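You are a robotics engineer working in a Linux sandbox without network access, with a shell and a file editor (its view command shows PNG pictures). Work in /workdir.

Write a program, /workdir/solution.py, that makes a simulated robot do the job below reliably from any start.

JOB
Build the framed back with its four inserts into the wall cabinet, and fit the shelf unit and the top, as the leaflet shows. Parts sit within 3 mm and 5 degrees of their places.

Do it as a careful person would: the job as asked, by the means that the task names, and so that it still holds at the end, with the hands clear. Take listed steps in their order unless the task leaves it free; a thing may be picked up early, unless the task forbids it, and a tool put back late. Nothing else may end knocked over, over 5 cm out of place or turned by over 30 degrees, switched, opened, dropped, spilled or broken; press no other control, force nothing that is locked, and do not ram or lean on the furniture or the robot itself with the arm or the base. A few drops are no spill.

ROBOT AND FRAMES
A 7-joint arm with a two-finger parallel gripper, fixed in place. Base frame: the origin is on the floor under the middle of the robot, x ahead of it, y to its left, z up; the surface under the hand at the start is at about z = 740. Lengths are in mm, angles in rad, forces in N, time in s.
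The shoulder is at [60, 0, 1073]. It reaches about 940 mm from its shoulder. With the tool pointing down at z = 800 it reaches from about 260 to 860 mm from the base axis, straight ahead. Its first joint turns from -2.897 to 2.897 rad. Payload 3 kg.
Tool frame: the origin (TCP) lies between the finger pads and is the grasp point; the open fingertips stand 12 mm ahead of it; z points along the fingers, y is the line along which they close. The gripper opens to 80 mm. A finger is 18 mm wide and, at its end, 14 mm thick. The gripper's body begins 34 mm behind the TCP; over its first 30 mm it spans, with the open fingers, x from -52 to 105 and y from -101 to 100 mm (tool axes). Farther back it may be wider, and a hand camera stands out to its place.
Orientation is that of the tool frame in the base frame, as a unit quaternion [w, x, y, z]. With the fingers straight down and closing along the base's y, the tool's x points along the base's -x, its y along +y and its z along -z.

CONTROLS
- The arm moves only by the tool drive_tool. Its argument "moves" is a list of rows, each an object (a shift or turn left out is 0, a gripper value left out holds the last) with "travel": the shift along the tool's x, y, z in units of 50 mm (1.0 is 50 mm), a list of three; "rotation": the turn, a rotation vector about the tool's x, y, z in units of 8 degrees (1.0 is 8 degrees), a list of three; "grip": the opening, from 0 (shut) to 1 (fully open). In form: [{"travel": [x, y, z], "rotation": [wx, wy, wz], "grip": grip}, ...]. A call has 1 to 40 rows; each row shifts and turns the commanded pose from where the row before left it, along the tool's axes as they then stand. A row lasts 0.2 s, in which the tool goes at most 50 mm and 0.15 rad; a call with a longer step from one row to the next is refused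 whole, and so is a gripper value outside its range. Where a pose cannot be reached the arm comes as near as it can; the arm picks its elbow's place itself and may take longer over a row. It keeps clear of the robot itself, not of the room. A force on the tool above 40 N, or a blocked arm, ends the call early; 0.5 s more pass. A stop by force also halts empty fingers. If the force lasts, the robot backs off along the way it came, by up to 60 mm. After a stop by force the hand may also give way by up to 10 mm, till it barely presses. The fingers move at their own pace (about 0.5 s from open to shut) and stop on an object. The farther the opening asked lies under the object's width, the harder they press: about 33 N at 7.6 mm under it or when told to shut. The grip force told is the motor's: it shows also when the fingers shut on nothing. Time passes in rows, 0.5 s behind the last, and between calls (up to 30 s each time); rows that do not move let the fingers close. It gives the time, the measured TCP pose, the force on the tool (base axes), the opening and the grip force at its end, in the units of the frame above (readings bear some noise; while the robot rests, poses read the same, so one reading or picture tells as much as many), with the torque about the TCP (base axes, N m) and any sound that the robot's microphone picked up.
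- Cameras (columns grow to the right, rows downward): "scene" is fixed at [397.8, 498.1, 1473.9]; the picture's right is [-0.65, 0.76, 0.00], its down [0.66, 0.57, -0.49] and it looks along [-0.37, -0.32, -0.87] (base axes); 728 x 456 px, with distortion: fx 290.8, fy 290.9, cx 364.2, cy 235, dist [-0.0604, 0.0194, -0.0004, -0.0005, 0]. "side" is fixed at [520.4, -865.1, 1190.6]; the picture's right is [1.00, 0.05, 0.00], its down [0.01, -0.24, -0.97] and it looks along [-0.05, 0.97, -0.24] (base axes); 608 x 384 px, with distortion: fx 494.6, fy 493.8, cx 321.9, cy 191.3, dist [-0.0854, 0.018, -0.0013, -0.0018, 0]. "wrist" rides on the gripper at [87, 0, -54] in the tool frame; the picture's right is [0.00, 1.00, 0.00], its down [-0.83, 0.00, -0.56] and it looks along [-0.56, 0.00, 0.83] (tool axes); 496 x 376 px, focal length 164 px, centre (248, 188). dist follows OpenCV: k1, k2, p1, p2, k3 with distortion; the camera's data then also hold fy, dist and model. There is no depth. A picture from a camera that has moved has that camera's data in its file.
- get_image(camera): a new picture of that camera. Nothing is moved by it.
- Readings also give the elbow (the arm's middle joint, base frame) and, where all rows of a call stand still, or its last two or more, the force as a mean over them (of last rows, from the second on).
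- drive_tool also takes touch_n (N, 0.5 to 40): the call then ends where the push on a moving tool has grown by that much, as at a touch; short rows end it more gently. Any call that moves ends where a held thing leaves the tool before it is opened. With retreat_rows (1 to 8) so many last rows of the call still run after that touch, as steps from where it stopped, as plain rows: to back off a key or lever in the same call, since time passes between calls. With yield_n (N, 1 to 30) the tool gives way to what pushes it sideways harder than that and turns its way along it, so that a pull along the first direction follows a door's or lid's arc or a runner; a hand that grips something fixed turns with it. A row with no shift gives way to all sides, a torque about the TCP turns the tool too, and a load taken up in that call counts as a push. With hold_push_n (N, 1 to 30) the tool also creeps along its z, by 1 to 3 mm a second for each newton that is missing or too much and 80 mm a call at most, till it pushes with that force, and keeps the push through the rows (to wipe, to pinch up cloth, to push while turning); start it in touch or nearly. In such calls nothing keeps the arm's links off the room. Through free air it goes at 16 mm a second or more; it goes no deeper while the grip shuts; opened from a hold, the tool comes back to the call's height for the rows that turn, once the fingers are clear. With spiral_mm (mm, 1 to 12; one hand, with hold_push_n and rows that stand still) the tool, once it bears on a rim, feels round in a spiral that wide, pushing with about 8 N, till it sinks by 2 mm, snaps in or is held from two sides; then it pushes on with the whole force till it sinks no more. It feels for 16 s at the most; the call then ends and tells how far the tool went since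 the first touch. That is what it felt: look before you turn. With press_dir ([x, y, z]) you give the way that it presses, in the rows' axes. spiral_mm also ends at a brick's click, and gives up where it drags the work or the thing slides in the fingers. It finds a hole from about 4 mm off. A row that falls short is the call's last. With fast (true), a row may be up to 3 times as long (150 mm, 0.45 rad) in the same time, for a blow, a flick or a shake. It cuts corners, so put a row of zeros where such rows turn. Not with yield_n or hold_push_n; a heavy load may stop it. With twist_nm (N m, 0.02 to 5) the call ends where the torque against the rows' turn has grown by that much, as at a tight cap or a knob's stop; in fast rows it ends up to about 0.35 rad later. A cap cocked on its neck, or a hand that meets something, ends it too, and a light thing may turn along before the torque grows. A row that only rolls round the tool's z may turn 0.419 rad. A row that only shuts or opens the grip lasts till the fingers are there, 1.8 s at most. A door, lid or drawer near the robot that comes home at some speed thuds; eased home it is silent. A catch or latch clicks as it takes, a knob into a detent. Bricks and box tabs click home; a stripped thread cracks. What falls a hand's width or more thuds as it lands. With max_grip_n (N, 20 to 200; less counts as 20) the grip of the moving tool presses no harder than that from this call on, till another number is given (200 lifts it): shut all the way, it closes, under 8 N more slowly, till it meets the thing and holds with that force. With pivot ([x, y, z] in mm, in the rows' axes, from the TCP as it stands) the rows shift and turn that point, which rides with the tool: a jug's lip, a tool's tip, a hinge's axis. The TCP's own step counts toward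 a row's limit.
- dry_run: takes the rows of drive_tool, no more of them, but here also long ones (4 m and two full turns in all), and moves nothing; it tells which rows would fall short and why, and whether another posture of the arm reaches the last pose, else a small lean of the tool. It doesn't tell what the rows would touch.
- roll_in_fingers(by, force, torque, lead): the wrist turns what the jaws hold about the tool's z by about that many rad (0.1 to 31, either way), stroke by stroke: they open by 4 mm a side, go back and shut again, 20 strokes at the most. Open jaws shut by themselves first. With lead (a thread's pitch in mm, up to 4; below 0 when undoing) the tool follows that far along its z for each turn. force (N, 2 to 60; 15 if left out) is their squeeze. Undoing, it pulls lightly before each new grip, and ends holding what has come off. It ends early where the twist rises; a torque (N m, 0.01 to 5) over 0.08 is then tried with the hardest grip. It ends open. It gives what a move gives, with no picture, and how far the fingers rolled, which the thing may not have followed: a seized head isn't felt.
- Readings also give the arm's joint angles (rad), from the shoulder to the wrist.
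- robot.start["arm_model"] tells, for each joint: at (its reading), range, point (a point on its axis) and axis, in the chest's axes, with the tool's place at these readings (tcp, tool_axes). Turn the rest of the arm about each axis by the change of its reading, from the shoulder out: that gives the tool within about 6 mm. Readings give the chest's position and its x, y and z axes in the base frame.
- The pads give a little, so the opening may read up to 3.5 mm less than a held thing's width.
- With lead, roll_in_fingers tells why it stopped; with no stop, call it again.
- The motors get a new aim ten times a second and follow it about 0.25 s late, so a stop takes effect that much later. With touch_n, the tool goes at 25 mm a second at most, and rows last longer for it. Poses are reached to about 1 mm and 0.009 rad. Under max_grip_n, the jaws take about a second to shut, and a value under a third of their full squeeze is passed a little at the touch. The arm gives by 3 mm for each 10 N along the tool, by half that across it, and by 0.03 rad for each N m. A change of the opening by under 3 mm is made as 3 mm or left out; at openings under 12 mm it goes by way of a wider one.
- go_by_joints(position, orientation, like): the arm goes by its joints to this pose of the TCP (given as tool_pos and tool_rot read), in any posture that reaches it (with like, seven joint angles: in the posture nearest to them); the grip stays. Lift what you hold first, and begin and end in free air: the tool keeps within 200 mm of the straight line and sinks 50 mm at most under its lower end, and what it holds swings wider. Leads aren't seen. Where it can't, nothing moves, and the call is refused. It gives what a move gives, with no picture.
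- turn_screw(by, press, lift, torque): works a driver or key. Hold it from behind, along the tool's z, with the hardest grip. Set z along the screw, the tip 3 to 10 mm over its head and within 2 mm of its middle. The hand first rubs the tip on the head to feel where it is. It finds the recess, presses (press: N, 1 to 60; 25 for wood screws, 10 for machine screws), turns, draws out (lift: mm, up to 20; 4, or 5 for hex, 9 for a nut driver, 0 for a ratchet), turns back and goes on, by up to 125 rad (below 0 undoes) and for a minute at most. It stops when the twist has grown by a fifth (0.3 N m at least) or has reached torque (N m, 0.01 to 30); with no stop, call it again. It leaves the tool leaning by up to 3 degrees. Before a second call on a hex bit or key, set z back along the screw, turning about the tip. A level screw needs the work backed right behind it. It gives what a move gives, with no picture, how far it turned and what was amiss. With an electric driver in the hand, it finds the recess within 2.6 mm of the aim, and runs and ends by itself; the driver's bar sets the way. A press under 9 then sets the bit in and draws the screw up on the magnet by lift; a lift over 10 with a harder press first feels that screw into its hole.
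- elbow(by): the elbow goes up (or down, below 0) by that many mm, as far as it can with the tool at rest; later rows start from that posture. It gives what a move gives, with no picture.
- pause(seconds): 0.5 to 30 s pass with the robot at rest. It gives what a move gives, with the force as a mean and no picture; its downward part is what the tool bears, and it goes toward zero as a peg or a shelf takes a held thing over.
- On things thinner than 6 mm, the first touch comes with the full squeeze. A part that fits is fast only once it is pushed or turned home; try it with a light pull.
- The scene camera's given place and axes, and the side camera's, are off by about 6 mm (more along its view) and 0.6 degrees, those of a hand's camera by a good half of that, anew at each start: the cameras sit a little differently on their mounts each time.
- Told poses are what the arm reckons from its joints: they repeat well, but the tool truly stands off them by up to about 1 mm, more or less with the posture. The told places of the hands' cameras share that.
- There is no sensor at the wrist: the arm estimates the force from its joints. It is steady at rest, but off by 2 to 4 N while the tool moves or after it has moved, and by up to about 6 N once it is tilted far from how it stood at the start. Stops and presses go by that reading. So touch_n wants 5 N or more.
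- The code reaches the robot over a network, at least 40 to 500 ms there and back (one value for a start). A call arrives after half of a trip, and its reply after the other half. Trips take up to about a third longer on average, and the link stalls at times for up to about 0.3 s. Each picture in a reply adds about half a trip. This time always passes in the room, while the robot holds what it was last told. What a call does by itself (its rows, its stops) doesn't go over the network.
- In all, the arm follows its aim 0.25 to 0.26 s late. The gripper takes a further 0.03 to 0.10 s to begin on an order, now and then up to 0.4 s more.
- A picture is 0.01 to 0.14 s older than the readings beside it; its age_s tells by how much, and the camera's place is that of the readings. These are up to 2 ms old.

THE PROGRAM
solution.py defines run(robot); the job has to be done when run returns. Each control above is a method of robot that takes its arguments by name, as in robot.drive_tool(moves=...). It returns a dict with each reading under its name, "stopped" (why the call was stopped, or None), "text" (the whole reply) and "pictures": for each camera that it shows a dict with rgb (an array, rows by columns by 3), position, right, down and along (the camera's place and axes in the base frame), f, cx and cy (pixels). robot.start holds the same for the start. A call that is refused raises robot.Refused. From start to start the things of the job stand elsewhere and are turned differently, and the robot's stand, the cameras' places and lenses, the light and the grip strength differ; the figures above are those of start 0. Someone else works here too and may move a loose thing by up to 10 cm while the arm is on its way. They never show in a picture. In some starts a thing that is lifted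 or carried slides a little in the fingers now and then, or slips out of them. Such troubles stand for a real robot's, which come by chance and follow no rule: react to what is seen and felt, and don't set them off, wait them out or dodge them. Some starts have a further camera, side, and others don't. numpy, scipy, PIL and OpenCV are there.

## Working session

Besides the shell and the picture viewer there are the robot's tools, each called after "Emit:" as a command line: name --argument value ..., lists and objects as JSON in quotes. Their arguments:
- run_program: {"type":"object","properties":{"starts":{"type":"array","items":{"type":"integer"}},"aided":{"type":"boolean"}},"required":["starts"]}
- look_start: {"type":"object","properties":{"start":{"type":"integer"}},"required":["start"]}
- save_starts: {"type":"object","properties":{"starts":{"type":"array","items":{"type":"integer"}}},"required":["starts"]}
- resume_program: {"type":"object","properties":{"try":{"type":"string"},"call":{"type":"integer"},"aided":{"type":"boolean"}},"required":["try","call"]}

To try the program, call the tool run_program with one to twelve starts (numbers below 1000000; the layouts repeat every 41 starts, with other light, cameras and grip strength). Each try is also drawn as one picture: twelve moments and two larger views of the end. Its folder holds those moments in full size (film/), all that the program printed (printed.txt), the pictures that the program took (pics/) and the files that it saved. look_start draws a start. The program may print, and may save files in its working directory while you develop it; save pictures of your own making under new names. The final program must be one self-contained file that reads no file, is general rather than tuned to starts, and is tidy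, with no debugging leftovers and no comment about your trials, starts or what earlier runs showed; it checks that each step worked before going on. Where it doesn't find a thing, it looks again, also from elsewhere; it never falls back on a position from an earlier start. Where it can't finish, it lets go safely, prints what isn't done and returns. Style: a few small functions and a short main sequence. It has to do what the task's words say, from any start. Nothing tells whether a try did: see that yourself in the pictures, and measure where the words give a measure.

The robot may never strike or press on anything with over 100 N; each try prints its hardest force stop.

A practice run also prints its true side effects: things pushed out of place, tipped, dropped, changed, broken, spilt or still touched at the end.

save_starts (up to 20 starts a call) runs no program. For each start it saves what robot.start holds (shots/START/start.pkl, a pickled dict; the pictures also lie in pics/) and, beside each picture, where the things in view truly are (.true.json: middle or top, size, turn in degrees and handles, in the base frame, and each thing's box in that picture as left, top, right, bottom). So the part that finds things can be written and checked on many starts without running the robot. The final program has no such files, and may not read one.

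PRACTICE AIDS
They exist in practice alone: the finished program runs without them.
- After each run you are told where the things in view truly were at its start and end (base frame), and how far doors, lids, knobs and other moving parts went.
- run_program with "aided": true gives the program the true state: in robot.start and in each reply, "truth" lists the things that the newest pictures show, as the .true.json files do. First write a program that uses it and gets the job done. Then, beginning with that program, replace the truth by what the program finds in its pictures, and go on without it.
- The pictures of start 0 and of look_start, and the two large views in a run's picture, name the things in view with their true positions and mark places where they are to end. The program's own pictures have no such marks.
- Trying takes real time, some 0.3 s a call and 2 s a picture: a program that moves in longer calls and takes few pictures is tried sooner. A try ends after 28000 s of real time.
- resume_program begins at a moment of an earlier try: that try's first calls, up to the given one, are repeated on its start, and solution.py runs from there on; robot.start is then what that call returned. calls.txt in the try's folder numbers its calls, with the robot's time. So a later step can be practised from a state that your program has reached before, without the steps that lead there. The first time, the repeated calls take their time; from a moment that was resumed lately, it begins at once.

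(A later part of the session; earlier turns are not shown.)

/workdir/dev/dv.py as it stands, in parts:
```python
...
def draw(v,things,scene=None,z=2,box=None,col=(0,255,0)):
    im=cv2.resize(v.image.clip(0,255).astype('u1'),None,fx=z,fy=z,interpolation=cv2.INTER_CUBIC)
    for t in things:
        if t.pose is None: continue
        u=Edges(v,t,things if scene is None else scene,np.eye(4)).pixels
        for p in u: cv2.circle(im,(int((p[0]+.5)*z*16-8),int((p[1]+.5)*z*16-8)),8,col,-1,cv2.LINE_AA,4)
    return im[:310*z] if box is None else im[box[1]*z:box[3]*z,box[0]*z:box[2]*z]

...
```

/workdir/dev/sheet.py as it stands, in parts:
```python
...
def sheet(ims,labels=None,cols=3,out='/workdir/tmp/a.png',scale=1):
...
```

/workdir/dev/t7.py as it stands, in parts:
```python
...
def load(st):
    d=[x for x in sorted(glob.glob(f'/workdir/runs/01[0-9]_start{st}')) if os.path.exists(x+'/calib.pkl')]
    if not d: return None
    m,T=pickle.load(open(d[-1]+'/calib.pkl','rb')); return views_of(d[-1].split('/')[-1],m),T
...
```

```bash
cd /workdir && cat src/c_arm.py src/d_survey.py && cat solution.py dev/build.sh dev/rec.py dev/dv.py dev/t7.py dev/t10.py dev/t12.py
```

```text
# ---------------------------------------------------------------- arm

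DOWN = pose(ry=180)                 # fingers down, camera looking along +x
SHOULDER = np.array([60.0, 0.0, 1073.0])
LINKS = [pose(rx=twist) @ pose(x=a, z=d) for a, d, twist in
         ((0, 0, 0), (0, 0, -90), (0, 316, 90), (82.5, 0, 90), (-82.5, 384, -90), (0, 0, 90), (88, 0, 90))]
FLANGE = pose(z=207, rz=135)
JOINT_SIGN = np.array([1, 1, 1, -1, 1, -1, 1])
JOINT_ZERO = np.array([0, 0, 0, 0, 0, np.pi, np.pi / 4])
JOINT_LOW = np.array([-2.85, -1.71, -2.85, 0.12, -2.85, -0.56, -3.63])
JOINT_HIGH = np.array([2.85, 1.71, 2.85, 3.02, 2.85, 3.11, 2.06])
ARM_BALLS = {3: [(0, 0, 0, 75), (-82, 95, 0, 62)],
             4: [(0, 0, -260, 62), (0, 0, -220, 62), (0, 50, -180, 52), (0, 75, -140, 42), (0, 85, -100, 42),
                 (0, 85, -55, 45), (0, 70, 0, 62), (0, 0, 0, 55)],
             5: [(45, 0, 0, 55), (88, 35, 0, 48), (88, -15, 0, 48)],
             6: [(0, 0, 70, 46), (0, 0, 95, 46), (35, 35, 82, 35), (52, 52, 85, 28)]}


def link_poses(joints):
    """The frames of the seven links and, last, of the tool."""
    frames, T = [], pose(*SHOULDER)
    for link, angle in zip(LINKS, joints * JOINT_SIGN + JOINT_ZERO):
        c, s = np.cos(angle), np.sin(angle)
        T = T @ link @ np.array([[c, -s, 0, 0], [s, c, 0, 0], [0, 0, 1, 0], [0, 0, 0, 1]])
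        frames.append(T)
    return np.array(frames + [T @ FLANGE])


def solve(tool, joints):
    """The joint angles nearest to the given ones that put the tool there, or None."""
    for _ in range(25):
        frames = link_poses(joints)
        at = frames[-1]
        error = np.r_[(tool - at)[:3, 3] / 300, cv2.Rodrigues(tool[:3, :3] @ at[:3, :3].T)[0].ravel()]
        if abs(error).max() < 2e-4:
            return joints
        axes = frames[:7, :3, 2] * JOINT_SIGN[:, None]
        J = np.c_[np.cross(axes, at[:3, 3] - frames[:7, :3, 3]) / 300, axes].T
        step = J.T @ np.linalg.solve(J @ J.T + 1e-4 * np.eye(6), error)
        joints = np.clip(joints + step * min(1, 0.5 / abs(step).max()), JOINT_LOW, JOINT_HIGH)
    return None


def bearing(point):
    return np.degrees(np.arctan2(point[1] - SHOULDER[1], point[0] - SHOULDER[0]))


def postures(tool, swivels=(0, 0.6, -0.6, 1.2, -1.2)):
    """Joint angles for a tool pose: with the elbow up, then with it more and more to the side."""
    wrist = apply(tool, (0, 0, -207))
    span = norm(wrist - SHOULDER)
    for swivel in swivels if span < 810 else ():
        lean = (span - 480) / 350
        seed = np.array([np.radians(bearing(wrist)) - swivel * (0.8 - 0.4 * lean), lean + 0.2 * abs(swivel), swivel,
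                         2.4 - 1.4 * lean, 0, 1, 0])
        seed[6] = (np.radians(offset(link_poses(seed)[-1], tool)[5]) + 3.93) % (2 * np.pi) - 3.93
        joints = solve(tool, np.clip(seed, JOINT_LOW, JOINT_HIGH))
        if joints is not None:
            yield joints


def between(start, end, step, turn):
    """Poses along the straight way from start to end, at most step and turn apart."""
    way = offset(start, end)
    count = int(max(norm(way[:3]) / step, norm(way[3:]) / turn)) + 1
    return [start @ pose(*way * k / count) for k in range(1, count + 1)]


def gap(a, b, limit=40):
    """Distance between two things, as far as it is under the limit."""
    least = limit
    for one, other in ((a, b), (b, a)):
        points = apply(inv(other.pose) @ one.pose, one.shape.points)
        near = ((points > other.shape.low - least) & (points < other.shape.high + least)).all(1)
        least = distance(points[near], other.shape.boxes).min(initial=least)
    return least


def clearance(joints, opening, scene, load=None):
    """How near the arm, the hand and its load come to the bench or a thing."""
    frames = link_poses(joints)
    centres = np.concatenate([apply(frames[k], np.array(balls)[:, :3]) for k, balls in ARM_BALLS.items()])
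    radii = np.concatenate(list(ARM_BALLS.values()))[:, 3]
    moving = [Thing("hand", hand(round(opening)), frames[-1])]
    if load:
        moving.append(Thing("load", load.shape, frames[-1] @ load.pose))
    least = min(40, *(apply(m.pose, m.shape.points)[:, 2].min() - BENCH for m in moving))
    for thing in scene:
        least = min(least, (distance(apply(inv(thing.pose), centres), thing.shape.hull) - radii).min())
        for mover in moving:
            if norm(mover.middle - thing.middle) < mover.shape.radius + thing.shape.radius + least:
                least = gap(mover, thing, least)
    return least


class Arm:
    """The robot's controls in terms of poses."""

    def __init__(self, robot):
        self.robot, self.mount, self.load = robot, MOUNT.copy(), None
        self.read(robot.start)
        self.aim = self.tool

    def read(self, reply):
        self.joints, self.opening = np.array(reply["joint angles"]), reply["gripper_width"]
        self.force = np.array(reply["wrist_force"])
        self.tool = pose(*reply["tool_pos"])
        self.tool[:3, :3] = Rotation.from_quat(reply["tool_rot"], scalar_first=True).as_matrix()
        return reply["stopped"]

    def look(self):
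        self.read(self.robot.pause(seconds=0.5))
        picture = self.robot.get_image(camera="wrist")["pictures"]["wrist"]
        view = View(picture, self.tool[:3, 3], self.opening, self.mount)
        self.tool = view.tool
        return view

    def grip(self, opening):
        self.read(self.robot.drive_tool(moves=[{"grip": opening / 80}]))

    def slide(self, *targets, step=40, **options):
        """Go straight from target to target; returns why the arm stopped early, if it did."""
        way = [self.aim]
        for target in targets:
            way += between(way[-1], target, step, 6)
        rows = [{"travel": list(d[:3] / 50), "rotation": list(d[3:] / 8)} for d in map(offset, way, way[1:])]
        for first in range(0, len(rows), 40):
            stopped = self.read(self.robot.drive_tool(moves=rows[first:first + 40], **options))
            if stopped:
                self.aim = self.tool
                return stopped
        self.aim = way[-1]
        return None

    def swing(self, joints):
        tool = link_poses(joints)[-1]
        turn = Rotation.from_matrix(tool[:3, :3]).as_quat(scalar_first=True)
        stopped = self.read(self.robot.go_by_joints(position=list(tool[:3, 3]), orientation=list(turn), like=list(joints)))
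        self.aim = self.tool if stopped else tool
        if stopped:
            raise Trouble(f"the arm was stopped: {stopped}")


# ---------------------------------------------------------------- survey

def viewpoint(azimuth, radius, height, heading=0, pitch=0, roll=0):
    """Tool pose in polar coordinates about the shoulder; with heading 0 the camera looks outward."""
    return (pose(*SHOULDER[:2], BENCH + height, rz=azimuth) @ pose(x=radius, rz=heading)
            @ pose(ry=pitch) @ pose(rx=roll) @ DOWN)


def look_from(arm, tools):
    views = []
    for tool in tools:
        for joints in itertools.islice(postures(tool), 1):
            arm.swing(joints)
            views.append(arm.look())
    return views


def calibrate(arm, carcass, views):
    """Find how the camera sits on the hand, such that all views agree on where the carcass stands."""
    for sigma in ((5, 5, 4, 0.4, 0.4, 0.6), (1.5, 1.5, 1.5, 0.2, 0.2, 0.2), (0.5, 0.5, 0.5, 0.1, 0.1, 0.1)):
        seen = []
        for view in views:
            twin = Thing("twin", CARCASS, carcass.pose)
            if fit(twin, [view], [], sigma) > 0.45:
                edges = Edges(view, twin, [], twin.pose)
                seen.append((view.tool, inv(view.camera) @ twin.pose, edges.jacobian, *edges.errors()[:2]))
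        if len(seen) < 4:
            raise Trouble("the carcass is not seen well enough")

        def disagreement(x):
            mount, place = MOUNT @ pose(*x[:6]), carcass.pose @ pose(*x[6:])
            misses = [np.sqrt(weight) * (jacobian @ offset(tool @ mount @ relative, place) - error)
                      for tool, relative, jacobian, error, weight in seen]
            return np.r_[*misses, x[:6] / (4, 4, 4, 0.4, 0.4, 0.4), (place[2, 3] - BENCH) / 2]

        x = least_squares(disagreement, np.zeros(12), loss="soft_l1", f_scale=0.4).x
        arm.mount[:], carcass.pose = MOUNT @ pose(*x[:6]), carcass.pose @ pose(*x[6:])
        print("calib", len(seen), arm.mount[:3, 3], x[3:6], offset(np.eye(4), carcass.pose), norm(disagreement(np.r_[x[:6], np.zeros(6)])))


def survey(arm):
    azimuth = bearing(arm.tool[:3, 3])
    arm.slide(pose(z=max(0, BENCH + 390 - arm.tool[2, 3])) @ arm.aim)
    views = look_from(arm, [viewpoint(azimuth + a, 420, 390, -a / 2) for a in (-36, 0, 36)])
    best = []
    for _, place in candidates(CARCASS, pose(z=BENCH), views, arm.tool[:2, 3] * 0 + apply(viewpoint(azimuth, 480, 0), (0, 0, 0))[:2], 550, range(0, 360, 2), count=6):
        carcass = Thing("carcass", CARCASS, place)
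        best.append((fit(carcass, views, []), carcass))
        print(_, best[-1][0], offset(np.eye(4), carcass.pose))
    carcass = max(best, key=lambda b: b[0])[1]
    azimuth, radius = bearing(carcass.middle), norm((carcass.middle - SHOULDER)[:2])
    views += look_from(arm, [viewpoint(azimuth, radius, 320, heading) for heading in (-90, 0, 90, 180)])
    far = min(radius + 200, 640)
    views += look_from(arm, [viewpoint(azimuth + 22, far, 400, 180, 20, 15), viewpoint(azimuth - 22, far, 400, 180, 20, -15)])
    calibrate(arm, carcass, views)
    return carcass, views
import sys; sys.path.insert(0,'/workdir/dev')
import rec
from sol import *
def main(robot):
    arm=Arm(robot)
    carcass,views=survey(arm)
    import pickle
    pickle.dump((arm.mount,carcass.pose),open('calib.pkl','wb'))
    print('!',arm.mount[:3,3],offset(np.eye(4),carcass.pose))
def run(robot): rec.wrap(main,robot)
#!/bin/sh
cat /workdir/src/[a-z]_*.py > /workdir/dev/sol.py
"""Dev wrapper: records every call and reply."""
import os; os.environ['OMP_NUM_THREADS']='1'
import sys,pickle,time,traceback,numpy as np
np.set_printoptions(suppress=True,precision=2,linewidth=170)
class Rec:
    def __init__(s,robot):
        s.robot=robot; s.start=robot.start; s.Refused=robot.Refused; s.f=open('calls.pkl','wb'); s.n=0; s.t0=time.time(); s.wait=0
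        pickle.dump(('start',{},dict(robot.start)),s.f)
    def __getattr__(s,name):
        def call(**kw):
            t=time.time(); s.n+=1
            try: r=getattr(s.robot,name)(**kw)
            except s.Refused as e:
                pickle.dump((name,kw,str(e)),s.f); print(f'  #{s.n} {name} REFUSED',e); raise
            s.wait+=time.time()-t
            pickle.dump((name,kw,dict(r)),s.f); s.f.flush()
            if name not in('get_image','pause'):
                print(f"  #{s.n} {name[:5]} t={r.get('clock')} p={r.get('tool_pos')} F={r.get('wrist_force')} w={r.get('gripper_width')} {r.get('stopped') or ''}")
            elif name=='get_image': print(f'  #{s.n} picture')
            return r
        return call
def wrap(fn,robot):
    out=sys.stdout; sys.stdout=open('log.txt','w',buffering=1); r=Rec(robot)
    try: fn(r)
    except Exception: traceback.print_exc(file=sys.stdout); print(traceback.format_exc()[-300:],file=out)
    print('real %.0f s, waiting %.0f s, %d calls'%(time.time()-r.t0,r.wait,r.n))
    sys.stdout=out
    print(''.join(l for l in open('log.txt') if l.startswith(('!','real','Not done')))[-600:])
def load(d):
    L=[]
    with open(d+'/calls.pkl','rb') as f:
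        while True:
            try: L.append(pickle.load(f))
            except EOFError: return L
import os; os.environ['OMP_NUM_THREADS']='1'; os.environ['OPENBLAS_NUM_THREADS']='1'
import sys; sys.path.insert(0,'/workdir/dev')
from sol import *
import sol, time, pickle, glob
from sheet import sheet, V
np.set_printoptions(suppress=True,precision=2,linewidth=170)
def pp(T): return np.r_[T[:3,3],Rotation.from_matrix(T[:3,:3]).as_euler('xyz',degrees=True)]
def draw(v,things,scene=None,z=2,box=None,col=(0,255,0)):
    im=cv2.resize(v.image.clip(0,255).astype('u1'),None,fx=z,fy=z,interpolation=cv2.INTER_CUBIC)
    for t in things:
        if t.pose is None: continue
        u=Edges(v,t,things if scene is None else scene,np.eye(4)).pixels
        for p in u: cv2.circle(im,(int((p[0]+.5)*z*16-8),int((p[1]+.5)*z*16-8)),8,col,-1,cv2.LINE_AA,4)
    return im[:310*z] if box is None else im[box[1]*z:box[3]*z,box[0]*z:box[2]*z]

import rec
def views_of(d,mount=None,idx=False):
    L=rec.load(glob.glob('/workdir/runs/'+d)[0]); out={}; mount=MOUNT.copy() if mount is None else mount
    for n,(name,kw,r) in enumerate(L):
        if isinstance(r,str): continue
        if name=='get_image' and kw['camera']=='wrist': out[n]=View(r['pictures']['wrist'],last['tool_pos'],last['gripper_width'],mount)
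        elif 'tool_pos' in r: last=r
    return out if idx else list(out.values())
from dv import *
def load(st):
    d=[x for x in sorted(glob.glob(f'/workdir/runs/01[0-9]_start{st}')) if os.path.exists(x+'/calib.pkl')]
    if not d: return None
    m,T=pickle.load(open(d[-1]+'/calib.pkl','rb')); return views_of(d[-1].split('/')[-1],m),T
if __name__=='__main__':
    # measure the racks and the leaflet in start 1, close views of run 007
    import m1
    he,bodies,vd=pickle.load(open('m1.pkl','rb'))
    ims=[]
    views,T=load(1)
    pr=Thing('p',POST_RACK,pose(100.2,597.2,740,rz=-45)); ir=Thing('i',INSERT_RACK,pose(535.05,149.9,740,rz=-45))
    vs=[View(V(7,i),V(7,i)['tool_pos'],80,he) for i in (24,27,31,32,5,30)]
    sheet([draw(v,[pr,ir],z=2) for v in vs],cols=2,scale=.9)
from dv import *
from t7 import load
POSTS=[(MUNTIN,pose(0,-81,5)),(MUNTIN,pose(0,-27,5)),(STILE,pose(0,27,5,rz=180)),(STILE,pose(0,81,5))]
INSERTS=[(INSERT,pose(0,y,3)) for y in (-75,-25,25,75)]
def loaded(rack,contents):
    return Shape([*rack.hull,*(apply(T,b.T).T.round(2) for s,T in contents for b in s.hull)])
PR=loaded(POST_RACK,POSTS); IR=loaded(INSERT_RACK,INSERTS)
TR=Shape([(-146,146,-6,6,0,30)],[(-140.6,140.6,-2.6,2.6,0,7)])
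SH=dict(carcass=CARCASS,leaf=LEAFLET,top=TOP,shelf=SHELF,ir=IR,pr=PR)
def scene_of(st): return [Thing(n,SH[n],T) for n,T in pickle.load(open(f'/workdir/tmp/sc{st}.pkl','rb'))]
if __name__=='__main__':
  for st in map(int,sys.argv[1:]):
    L=load(st)
    if L is None: continue
    views,T=L; scene=scene_of(st); c=T[:2,3]+150*(T[:2,3]-SHOULDER[:2])/norm(T[:2,3]-SHOULDER[:2]); t0=time.time(); out=f'{st}:'
    bars=[]
    for k,P in enumerate(candidates(MID_RAIL,pose(z=BENCH),views,c,560,10)):
        t=Thing('b',MID_RAIL,P)
        if min(gap(t,o) for o in scene+[b for _,_,b in bars])>-2: bars.append((fit(t,views,scene,(8,2,.7,.1,.1,1),P),k,t))
    bars.sort(key=lambda b:-b[0]); out+=str([f'{b[0]:.2f}/{b[1]}' for b in bars[:5]]); bars=[b[2] for b in bars[:3]]
    for b in bars:
        out+=' | '
        for sh in (RAIL,MID_RAIL,TR):
            t=Thing('t',sh,b.pose); q=fit(t,views,scene+[o for o in bars if o is not b],(15,1,.5,.1,.1,.5),b.pose); out+='%.2f '%q
    print(out,'%.0fs'%(time.time()-t0),flush=True)
from t10 import *
import json
def groove(t,views):
    x,y=np.meshgrid(np.arange(-100,101,4),(-4.3,0,4.3)); G=apply(t.pose,np.dstack([x,y,np.full(x.shape,t.shape.high[2])]))
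    s=n=0
    for v in views:
        l,w=v.brightness(G); w=(w.min(0)*v.unhidden(G[1],SC))**4; s+=(w*((l[0]+l[2])/2-l[1])).sum(); n+=w.sum()
    return s/(n+1e-9)
for st in map(int,sys.argv[1:]):
    L=load(st)
    if L is None: continue
    views,T=L; scene=scene_of(st); SC=scene; c=T[:2,3]+150*(T[:2,3]-SHOULDER[:2])/norm(T[:2,3]-SHOULDER[:2]); t0=time.time(); out=f'{st}:'
    for sh in (MID_RAIL,RAIL):
        R=[]
        for k,(s,P) in enumerate(candidates(sh,pose(z=BENCH),views,c,560,8)):
            t=Thing('b',sh,P)
            if min(gap(t,o) for o in scene)>-2: q=fit(t,views,scene); R.append((s,q,groove(t,views),k,t))
        out+=' | '+' '.join('%.2f,%.2f,%.2f/%d'%r[:4] for r in R[:4 if sh is MID_RAIL else 3])
        if sh is MID_RAIL: scene=scene+[R[0][4]]
    print(out,'%.0fs'%(time.time()-t0),flush=True)
```

```bash
cd /workdir && ls runs | tail -50 | tr '\n' ' '; ls runs/010_start1 runs/010_start1/pics pics start0/pics tmp | head -120; cat dev/t9.py
```

```text
001_start0 003_start1 005_start1 006_start1 007_start1 008_start1 009_start0 009_start22 009_start35 010_start1 010_start2 010_start3 010_start5 011_start0 011_start10 011_start11 011_start12 011_start13 011_start14 011_start15 011_start4 011_start6 011_start7 011_start8 011_start9 012_start16 012_start17 012_start18 012_start19 012_start20 012_start21 012_start22 012_start23 012_start24 012_start25 012_start26 012_start27 013_start28 013_start29 013_start30 013_start31 013_start32 013_start33 013_start34 013_start35 013_start36 013_start37 013_start38 013_start39 pics:

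runs/010_start1:
calib.pkl
calls.pkl
calls.txt
film
film.png
log.txt
pics
printed.txt
solution.py

runs/010_start1/pics:
000_scene.json
000_scene.png
000_side.json
000_side.png
000_wrist.json
000_wrist.png
004_wrist.json
004_wrist.png
008_wrist.json
008_wrist.png
011_wrist.json
011_wrist.png
015_wrist.json
015_wrist.png
019_wrist.json
019_wrist.png
022_wrist.json
022_wrist.png
026_wrist.json
026_wrist.png
029_wrist.json
029_wrist.png
033_wrist.json
033_wrist.png

start0/pics:
000_scene.json
000_scene.png
000_side.json
000_side.png
000_wrist.json
000_wrist.png

tmp:
a.png
b.png
leaf.png
o1.txt
o2.txt
sc0.pkl
sc1.pkl
sc10.pkl
sc11.pkl
sc12.pkl
sc13.pkl
sc14.pkl
sc15.pkl
sc16.pkl
sc17.pkl
sc18.pkl
sc2.pkl
sc20.pkl
sc21.pkl
sc22.pkl
sc23.pkl
sc24.pkl
sc25.pkl
sc26.pkl
sc29.pkl
sc3.pkl
sc30.pkl
sc31.pkl
sc32.pkl
sc34.pkl
sc35.pkl
sc36.pkl
sc37.pkl
sc38.pkl
sc39.pkl
sc4.pkl
sc5.pkl
sc6.pkl
sc7.pkl
sc8.pkl
sc9.pkl
scenes.png
scenes0.png
scenes1.png
sides.png
from dv import *
from t7 import load
import json
POSTS=[(MUNTIN,pose(0,-81,5)),(MUNTIN,pose(0,-27,5)),(STILE,pose(0,27,5,rz=180)),(STILE,pose(0,81,5))]
INSERTS=[(INSERT,pose(0,y,3)) for y in (-75,-25,25,75)]
def loaded(rack,contents):
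    return Shape([*rack.hull,*(apply(T,b.T).T.round(2) for s,T in contents for b in s.hull)])
PR=loaded(POST_RACK,POSTS); IR=loaded(INSERT_RACK,INSERTS)
BAR=Shape([(-146,146,-6,6,0,30)])
def locate(name,shape,rest,views,scene,centre,turn=360,count=4,cell=3,sig=RESTING):
    R=[]
    for s,P in candidates(shape,rest,views,centre,560,range(0,turn,2),cell=cell,count=count):
        t=Thing(name,shape,P)
        if min(gap(t,o) for o in scene)<-4: continue
        R.append((fit(t,views,scene,sig),s,t))
    R.sort(key=lambda r:-r[0]); return R
for st in map(int,sys.argv[1:]):
    L=load(st)
    if L is None: continue
    views,T=L; scene=[Thing('carcass',CARCASS,T)]; c=T[:2,3]+150*(T[:2,3]-SHOULDER[:2])/norm(T[:2,3]-SHOULDER[:2]); t0=time.time(); out=f'{st}:'
    for name,shape,rest,turn,cell in (('leaf',LEAFLET,pose(z=BENCH+3,rx=-30),360,5),('top',TOP,pose(z=BENCH),360,3),('shelf',SHELF,pose(z=BENCH),360,3),('ir',IR,pose(z=BENCH),180,3),('pr',PR,pose(z=BENCH),360,3)):
        R=locate(name,shape,rest,views,scene,c,turn,6,cell,RESTING if name!='leaf' else (6,6,3,1,.2,2))
        out+=f' {name} '+','.join('%.2f(%.2f)'%r[:2] for r in R[:2])
        if R: scene.append(R[0][2])
    print(out,'%.0fs'%(time.time()-t0),flush=True)
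    pickle.dump([(t.name,t.pose) for t in scene],open(f'/workdir/tmp/sc{st}.pkl','wb'))
```

View /workdir/start0/pics/000_scene.png

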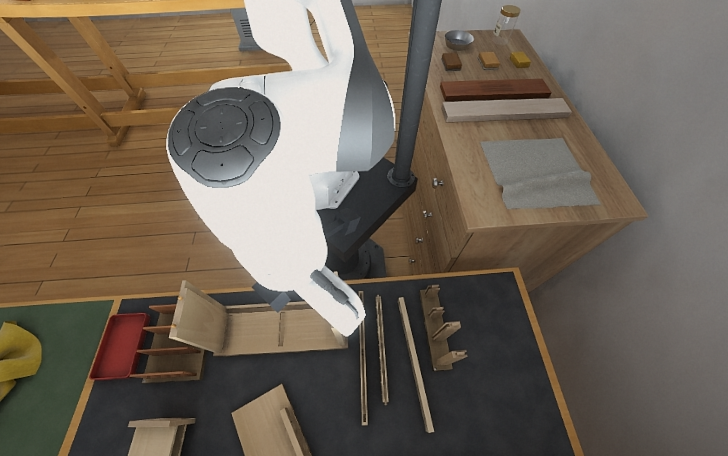

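View /workdir/tmp/leaf.png

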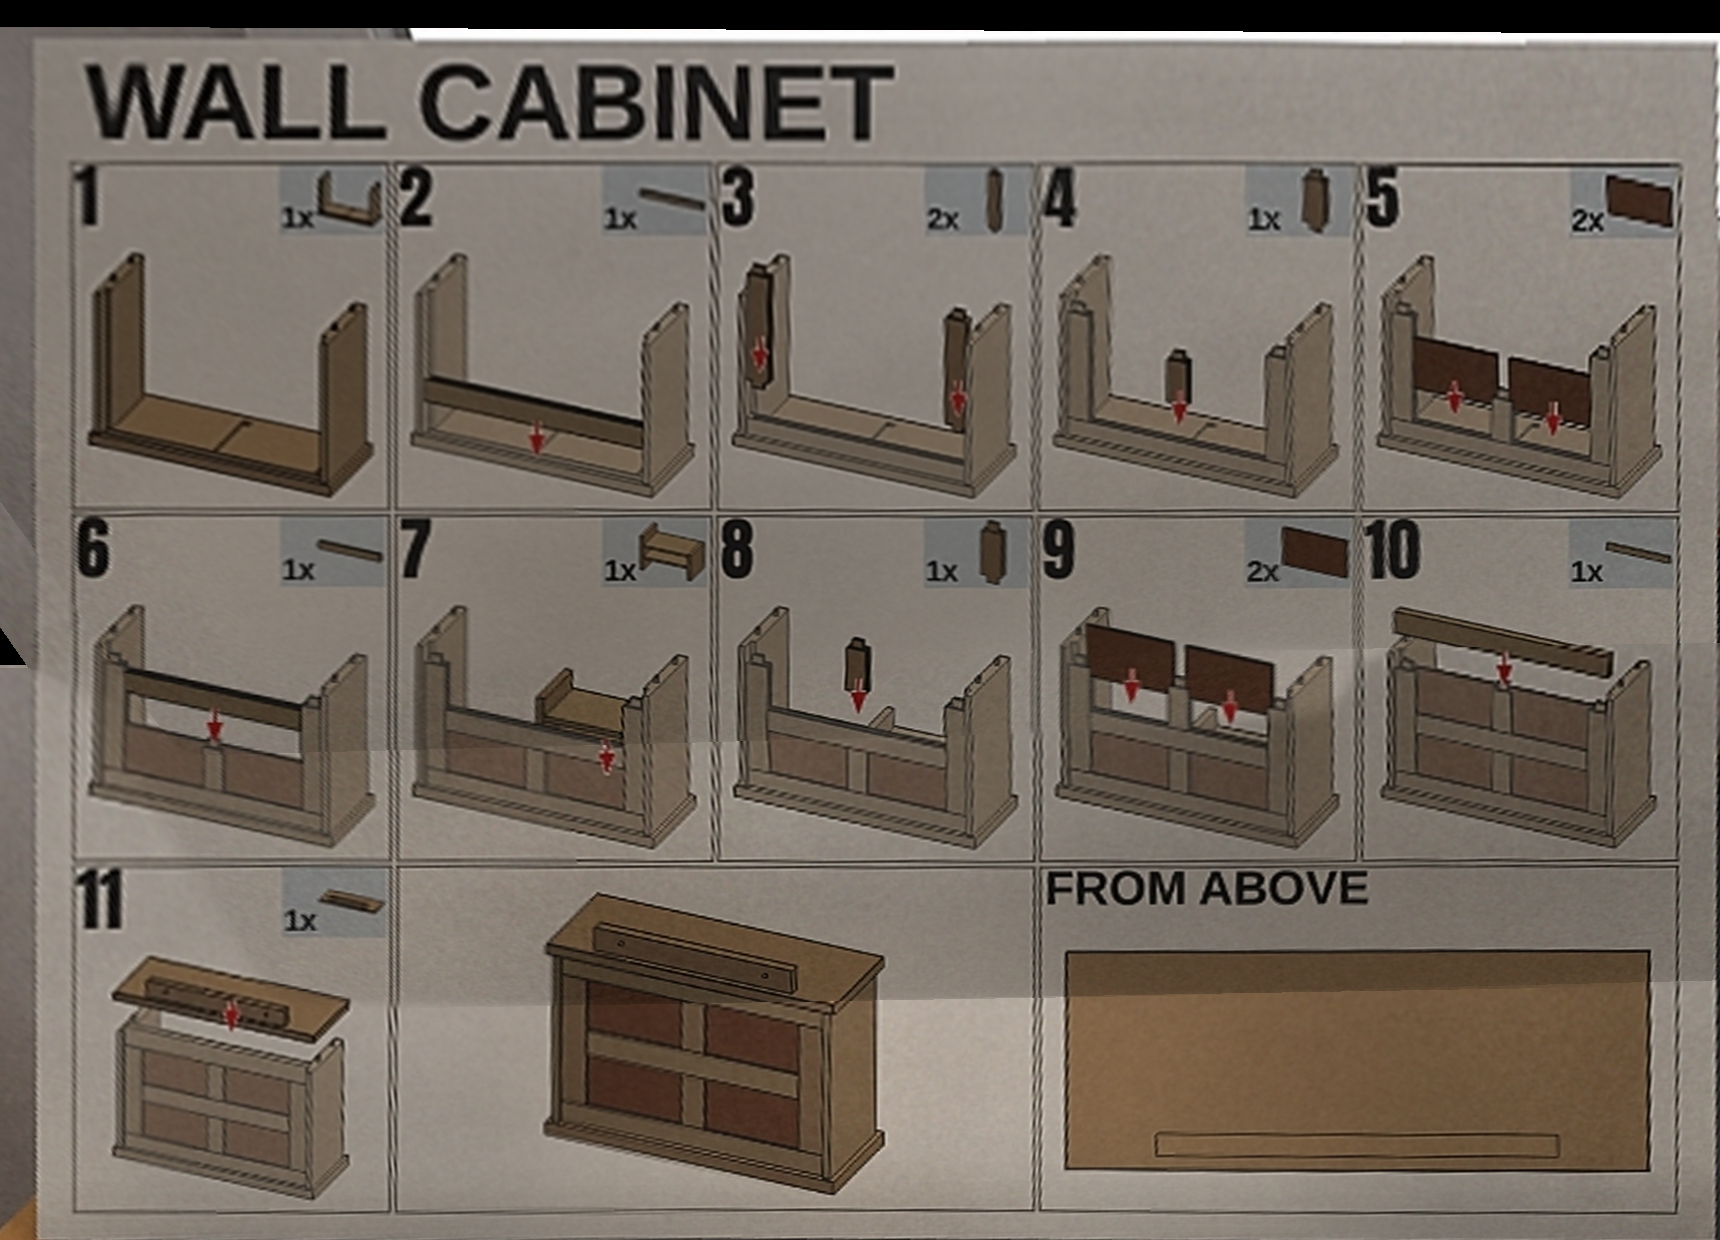

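```bash
cd /workdir/dev && sh build.sh && cat sheet.py && cat ../runs/010_start1/printed.txt | head; python -c "
from t7 import *
views,T=load(1)
sheet([draw(v,[],z=1) for v in views],cols=3,scale=1.2)
"; python -c "
import json,glob
for f in sorted(glob.glob('/workdir/shots/1/pics/*.true.json'))[:1]:
    d=json.load(open(f))
    for t in (d if isinstance(d,list) else d.get('things',d)): print(t)
"
```

```text
import sys,pickle,numpy as np
from PIL import Image,ImageDraw
def sheet(ims,labels=None,cols=3,out='/workdir/tmp/a.png',scale=1):
    ims=[Image.fromarray(i) if isinstance(i,np.ndarray) else i for i in ims]
    if scale!=1: ims=[i.resize((int(i.width*scale),int(i.height*scale)),Image.BICUBIC) for i in ims]
    W=max(i.width for i in ims);H=max(i.height for i in ims)
    o=Image.new('RGB',(W*min(cols,len(ims)),H*((len(ims)+cols-1)//cols)))
    for k,i in enumerate(ims):
        o.paste(i,(k%cols*W,k//cols*H))
        if labels: ImageDraw.Draw(o).text((k%cols*W+3,k//cols*H+3),str(labels[k]),fill=(255,255,0),font_size=16)
    o.save(out)
def V(run,i,st='*'):
    import glob
    return pickle.load(open(glob.glob(f'/workdir/runs/{run:03d}_start{st}/v{i:03d}.pkl')[0],'rb'))
if __name__=='__main__':
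    run=int(sys.argv[1]); ids=[int(x) for x in sys.argv[4:]]
    sheet([V(run,i)['rgb'][:310] for i in ids],ids,int(sys.argv[2]),scale=float(sys.argv[3]))
! [ 89.84  -4.01 -36.87] [333.85 311.97 723.34  -0.51   0.08 -36.47]
real 19 s, waiting 16 s, 28 calls

{'name': 'wall cabinet carcass', 'centre': [329.0, 315.0, 847.0], 'size': [320.0, 120.0, 213.0], 'yaw': -38.0, 'tilt': 0, 'foot_top_z': [740.0, 953.0], 'box': [167, 215, 350, 331]}
{'name': 'long rail', 'centre': [286.0, 548.0, 755.0], 'size': [292.0, 12.0, 30.0], 'yaw': 48.0, 'tilt': 0, 'foot_top_z': [740.0, 770.0], 'box': [355, 279, 378, 419]}
{'name': 'long rail', 'centre': [172.0, 603.0, 755.0], 'size': [292.0, 12.0, 30.0], 'yaw': 48.0, 'tilt': 180, 'foot_top_z': [740.0, 770.0], 'box': [402, 259, 436, 392]}
{'name': 'tenoned rail', 'centre': [219.0, 574.0, 754.0], 'size': [247.0, 12.0, 28.0], 'yaw': 45.0, 'tilt': 0, 'foot_top_z': [740.0, 768.0], 'box': [386, 275, 404, 389]}
{'name': 'long stile', 'centre': [119.0, 617.0, 828.0], 'size': [28.0, 12.0, 166.0], 'yaw': 135.0, 'tilt': 0, 'foot_top_z': [745.0, 911.0], 'box': [429, 278, 458, 310]}
{'name': 'short muntin', 'centre': [42.0, 540.0, 785.0], 'size': [26.0, 12.0, 80.0], 'yaw': -45.0, 'tilt': 0, 'foot_top_z': [745.0, 825.0], 'box': [423, 250, 438, 266]}
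{'name': 'long stile', 'centre': [157.0, 655.0, 828.0], 'size': [28.0, 12.0, 166.0], 'yaw': -45.0, 'tilt': 0, 'foot_top_z': [745.0, 911.0], 'box': [434, 306, 465, 334]}
{'name': 'short muntin', 'centre': [81.0, 578.0, 785.0], 'size': [26.0, 12.0, 80.0], 'yaw': -45.0, 'tilt': 0, 'foot_top_z': [745.0, 825.0], 'box': [426, 272, 443, 287]}
{'name': 'cherry insert', 'centre': [588.0, 204.0, 777.0], 'size': [115.0, 4.0, 69.0], 'yaw': -45.0, 'tilt': 0, 'foot_top_z': [743.0, 812.0], 'box': [116, 332, 185, 345]}
{'name': 'cherry insert', 'centre': [553.0, 168.0, 777.0], 'size': [115.0, 4.0, 69.0], 'yaw': -45.0, 'tilt': 0, 'foot_top_z': [743.0, 812.0], 'box': [123, 309, 188, 322]}
{'name': 'cherry insert', 'centre': [518.0, 133.0, 777.0], 'size': [115.0, 4.0, 69.0], 'yaw': -45.0, 'tilt': 0, 'foot_top_z': [743.0, 812.0], 'box': [130, 288, 174, 302]}
{'name': 'cherry insert', 'centre': [482.0, 98.0, 777.0], 'size': [115.0, 4.0, 69.0], 'yaw': -45.0, 'tilt': 0, 'foot_top_z': [743.0, 812.0], 'box': [136, 267, 171, 281]}
{'name': 'shelf unit', 'centre': [733.0, 236.0, 788.0], 'size': [144.0, 80.0, 96.0], 'yaw': 13.0, 'tilt': 0, 'foot_top_z': [740.0, 836.0], 'box': [35, 356, 150, 459]}
{'name': 'cabinet top board', 'centre': [554.0, 486.0, 759.0], 'size': [320.0, 120.0, 38.0], 'yaw': 83.0, 'tilt': 0, 'foot_top_z': [740.0, 778.0], 'box': [185, 343, 327, 476]}
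```

```bash
cd /workdir/dev && python -c "
from dv import *
L=rec.load('/workdir/runs/010_start1')
for n,(name,kw,r) in enumerate(L[:6]):
    print(name,kw if name!='drive_tool' else '',{k:v for k,v in r.items() if k not in('pictures','arm_model','text')})
    if name=='get_image': print({k:v for k,v in r['pictures']['wrist'].items() if k!='rgb'})
print(L[2][2]['text'])
import json
for d in sorted(glob.glob('/workdir/shots/*')):
    T={}
    for f in glob.glob(d+'/pics/*.true.json'):
        j=json.load(open(f))
        for t in (j if isinstance(j,list) else j.get('things',j)): T[(t['name'],tuple(t['centre']))]=t
    S=[t for t in T.values() if 'stile' in t['name']]; M=[t for t in T.values() if 'muntin' in t['name']]
    if len(S)==2 and M:
        m=np.array(M[0]['centre'][:2]); S.sort(key=lambda s:norm(np.array(s['centre'][:2])-m))
        d0=np.array(S[1]['centre'][:2])-m; a=np.degrees(np.arctan2(d0[1],d0[0]))-90
        print(d[-2:],[round((s['yaw']-a+90)%360-90) for s in S],sorted({t['name'] for t in T.values()}-{'long stile','short muntin','cherry insert','long rail','tenoned rail','shelf unit','cabinet top board','wall cabinet carcass'}))
"
```

```text
start {} {'stopped': None, 'clock': 0.0, 'tool_pos': [389.2, 129.4, 1124.4], 'tool_rot': [0.0, 0.001, 1.0, 0.0], 'wrist_force': [0.0, 0.0, 0.0], 'torque': [0.0, 0.0, 0.0], 'gripper_width': 79.9, 'grip_force': 0.0, 'joint angles': [0.335, -0.646, 0.033, 2.539, 0.023, 1.248, 0.356], 'elbow': [-59.0, -38.0, 1374.8], 'chest position': [-0.0, 0.0, 1072.9], 'chest axes': [[1.0, 0.0, 0.0], [0.0, 1.0, 0.0], [0.0, 0.0, 1.0]]}
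drive_tool  {'stopped': None, 'clock': 0.8, 'tool_pos': [389.3, 129.3, 1129.8], 'tool_rot': [0.0, 0.001, 1.0, 0.0], 'wrist_force': [0.8, -0.7, -1.3], 'torque': [0.06, 0.17, -0.2], 'gripper_width': 79.9, 'grip_force': 0.1, 'joint angles': [0.333, -0.649, 0.033, 2.527, 0.021, 1.264, 0.356], 'elbow': [-59.1, -38.9, 1374.9], "joints allow a turn about the tool's z of": [1.92, -5.061], 'chest position': [-0.0, 0.0, 1072.9], 'chest axes': [[1.0, 0.0, 0.0], [0.0, 1.0, 0.0], [0.0, 0.0, 1.0]]}
go_by_joints {'position': [np.float64(466.54586741454807), np.float64(-105.4540837003294), np.float64(1129.9893380783838)], 'orientation': [np.float64(2.9832207384497544e-07), np.float64(-0.030176574330649047), np.float64(0.999544583478682), np.float64(-7.627783058809081e-08)], 'like': [np.float64(-0.2537220570371687), np.float64(-0.42926241006356514), np.float64(-6.580737859949613e-05), np.float64(2.359069435895425), np.float64(-2.9232034650695068e-05), np.float64(1.211785011588564), np.float64(-0.31413393555741903)]} {'stopped': None, 'clock': 2.7, 'tool_pos': [466.0, -105.8, 1130.2], 'tool_rot': [0.001, -0.03, 1.0, 0.002], 'wrist_force': [-0.7, -0.3, -0.6], 'torque': [0.29, 0.06, -0.04], 'gripper_width': 79.9, 'grip_force': 0.1, 'joint angles': [-0.251, -0.431, -0.003, 2.36, 0.003, 1.211, -0.316], 'elbow': [5.1, 14.0, 1395.1], 'chest position': [-0.0, 0.0, 1072.9], 'chest axes': [[1.0, -0.0001, 0.0], [0.0001, 1.0, 0.0], [0.0, 0.0, 1.0]]}
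pause {'seconds': 0.5} {'stopped': None, 'clock': 3.8, 'tool_pos': [466.0, -105.3, 1130.2], 'tool_rot': [0.001, -0.03, 1.0, 0.002], 'wrist_force': [-0.8, 0.0, -0.9], 'mean force': [-0.78, -0.06, -0.8], 'torque': [0.26, 0.04, -0.04], 'gripper_width': 79.9, 'grip_force': 0.0, 'joint angles': [-0.251, -0.431, -0.003, 2.361, 0.002, 1.211, -0.316], 'elbow': [3.9, 13.8, 1395.0], 'chest position': [-0.0, 0.0, 1072.9], 'chest axes': [[1.0, 0.0, 0.0], [0.0, 1.0, 0.0], [0.0, 0.0, 1.0]]}
get_image {'camera': 'wrist'} {'stopped': None, 'taken': ''}
{'position': array([ 381. , -111.1, 1182.8]), 'right': array([-0.06,  1.  ,  0.  ]), 'down': array([0.82, 0.05, 0.56]), 'along': array([ 0.56,  0.04, -0.83]), 'f': 164.0, 'cx': 248.0, 'cy': 188.0, 'age_s': 0.036}
go_by_joints {'position': [np.float64(450.88687328978034), np.float64(153.64751337696717), np.float64(1129.9893381070142)], 'orientation': [np.float64(3.023601420487707e-07), np.float64(-0.1861682682254648), np.float64(0.9825178756164371), np.float64(5.729144012172633e-08)], 'like': [np.float64(0.3745215682654967), np.float64(-0.4292624090815323), np.float64(9.431875516084503e-17), np.float64(2.3590694359352713), np.float64(1.7683322886253526e-16), np.float64(1.2117850112558688), np.float64(1.0120846815728364e-16)]} {'stopped': None, 'clock': 5.8, 'tool_pos': [451.2, 154.0, 1130.0], 'tool_rot': [-0.001, -0.187, 0.982, -0.002], 'wrist_force': [-0.5, -0.5, 0.5], 'torque': [0.03, -0.03, -0.09], 'gripper_width': 79.9, 'grip_force': 0.1, 'joint angles': [0.361, -0.426, 0.012, 2.356, 0.002, 1.215, -0.005], 'elbow': [8.0, -19.1, 1394.8], 'chest position': [-0.0, 0.0, 1072.9], 'chest axes': [[1.0, 0.0001, 0.0], [-0.0001, 1.0, 0.0], [0.0, 0.0, 1.0]]}
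clock: 2.7
tool_pos: [466.0, -105.8, 1130.2]
tool_rot: [0.001, -0.03, 1.0, 0.002]
wrist_force: [-0.7, -0.3, -0.6]
torque: [0.29, 0.06, -0.04]
gripper_width: 79.9
grip_force: 0.1
joint angles: [-0.251, -0.431, -0.003, 2.36, 0.003, 1.211, -0.316]
elbow: [5.1, 14.0, 1395.1]
chest position: [-0.0, 0.0, 1072.9]
chest axes: [[1.0, -0.0001, 0.0], [0.0001, 1.0, 0.0], [0.0, 0.0, 1.0]]
/1 [180, 0] []
10 [180, 0] []
11 [180, 0] []
14 [180, 0] []
19 [180, 0] ['cotton rag']
25 [180, 0] ['scrap tray']
28 [180, 0] []
30 [180, 0] []
31 [180, 0] ['scrap tray']
32 [180, 0] []
35 [180, 0] []
37 [180, 0] []
39 [180, 0] []
```

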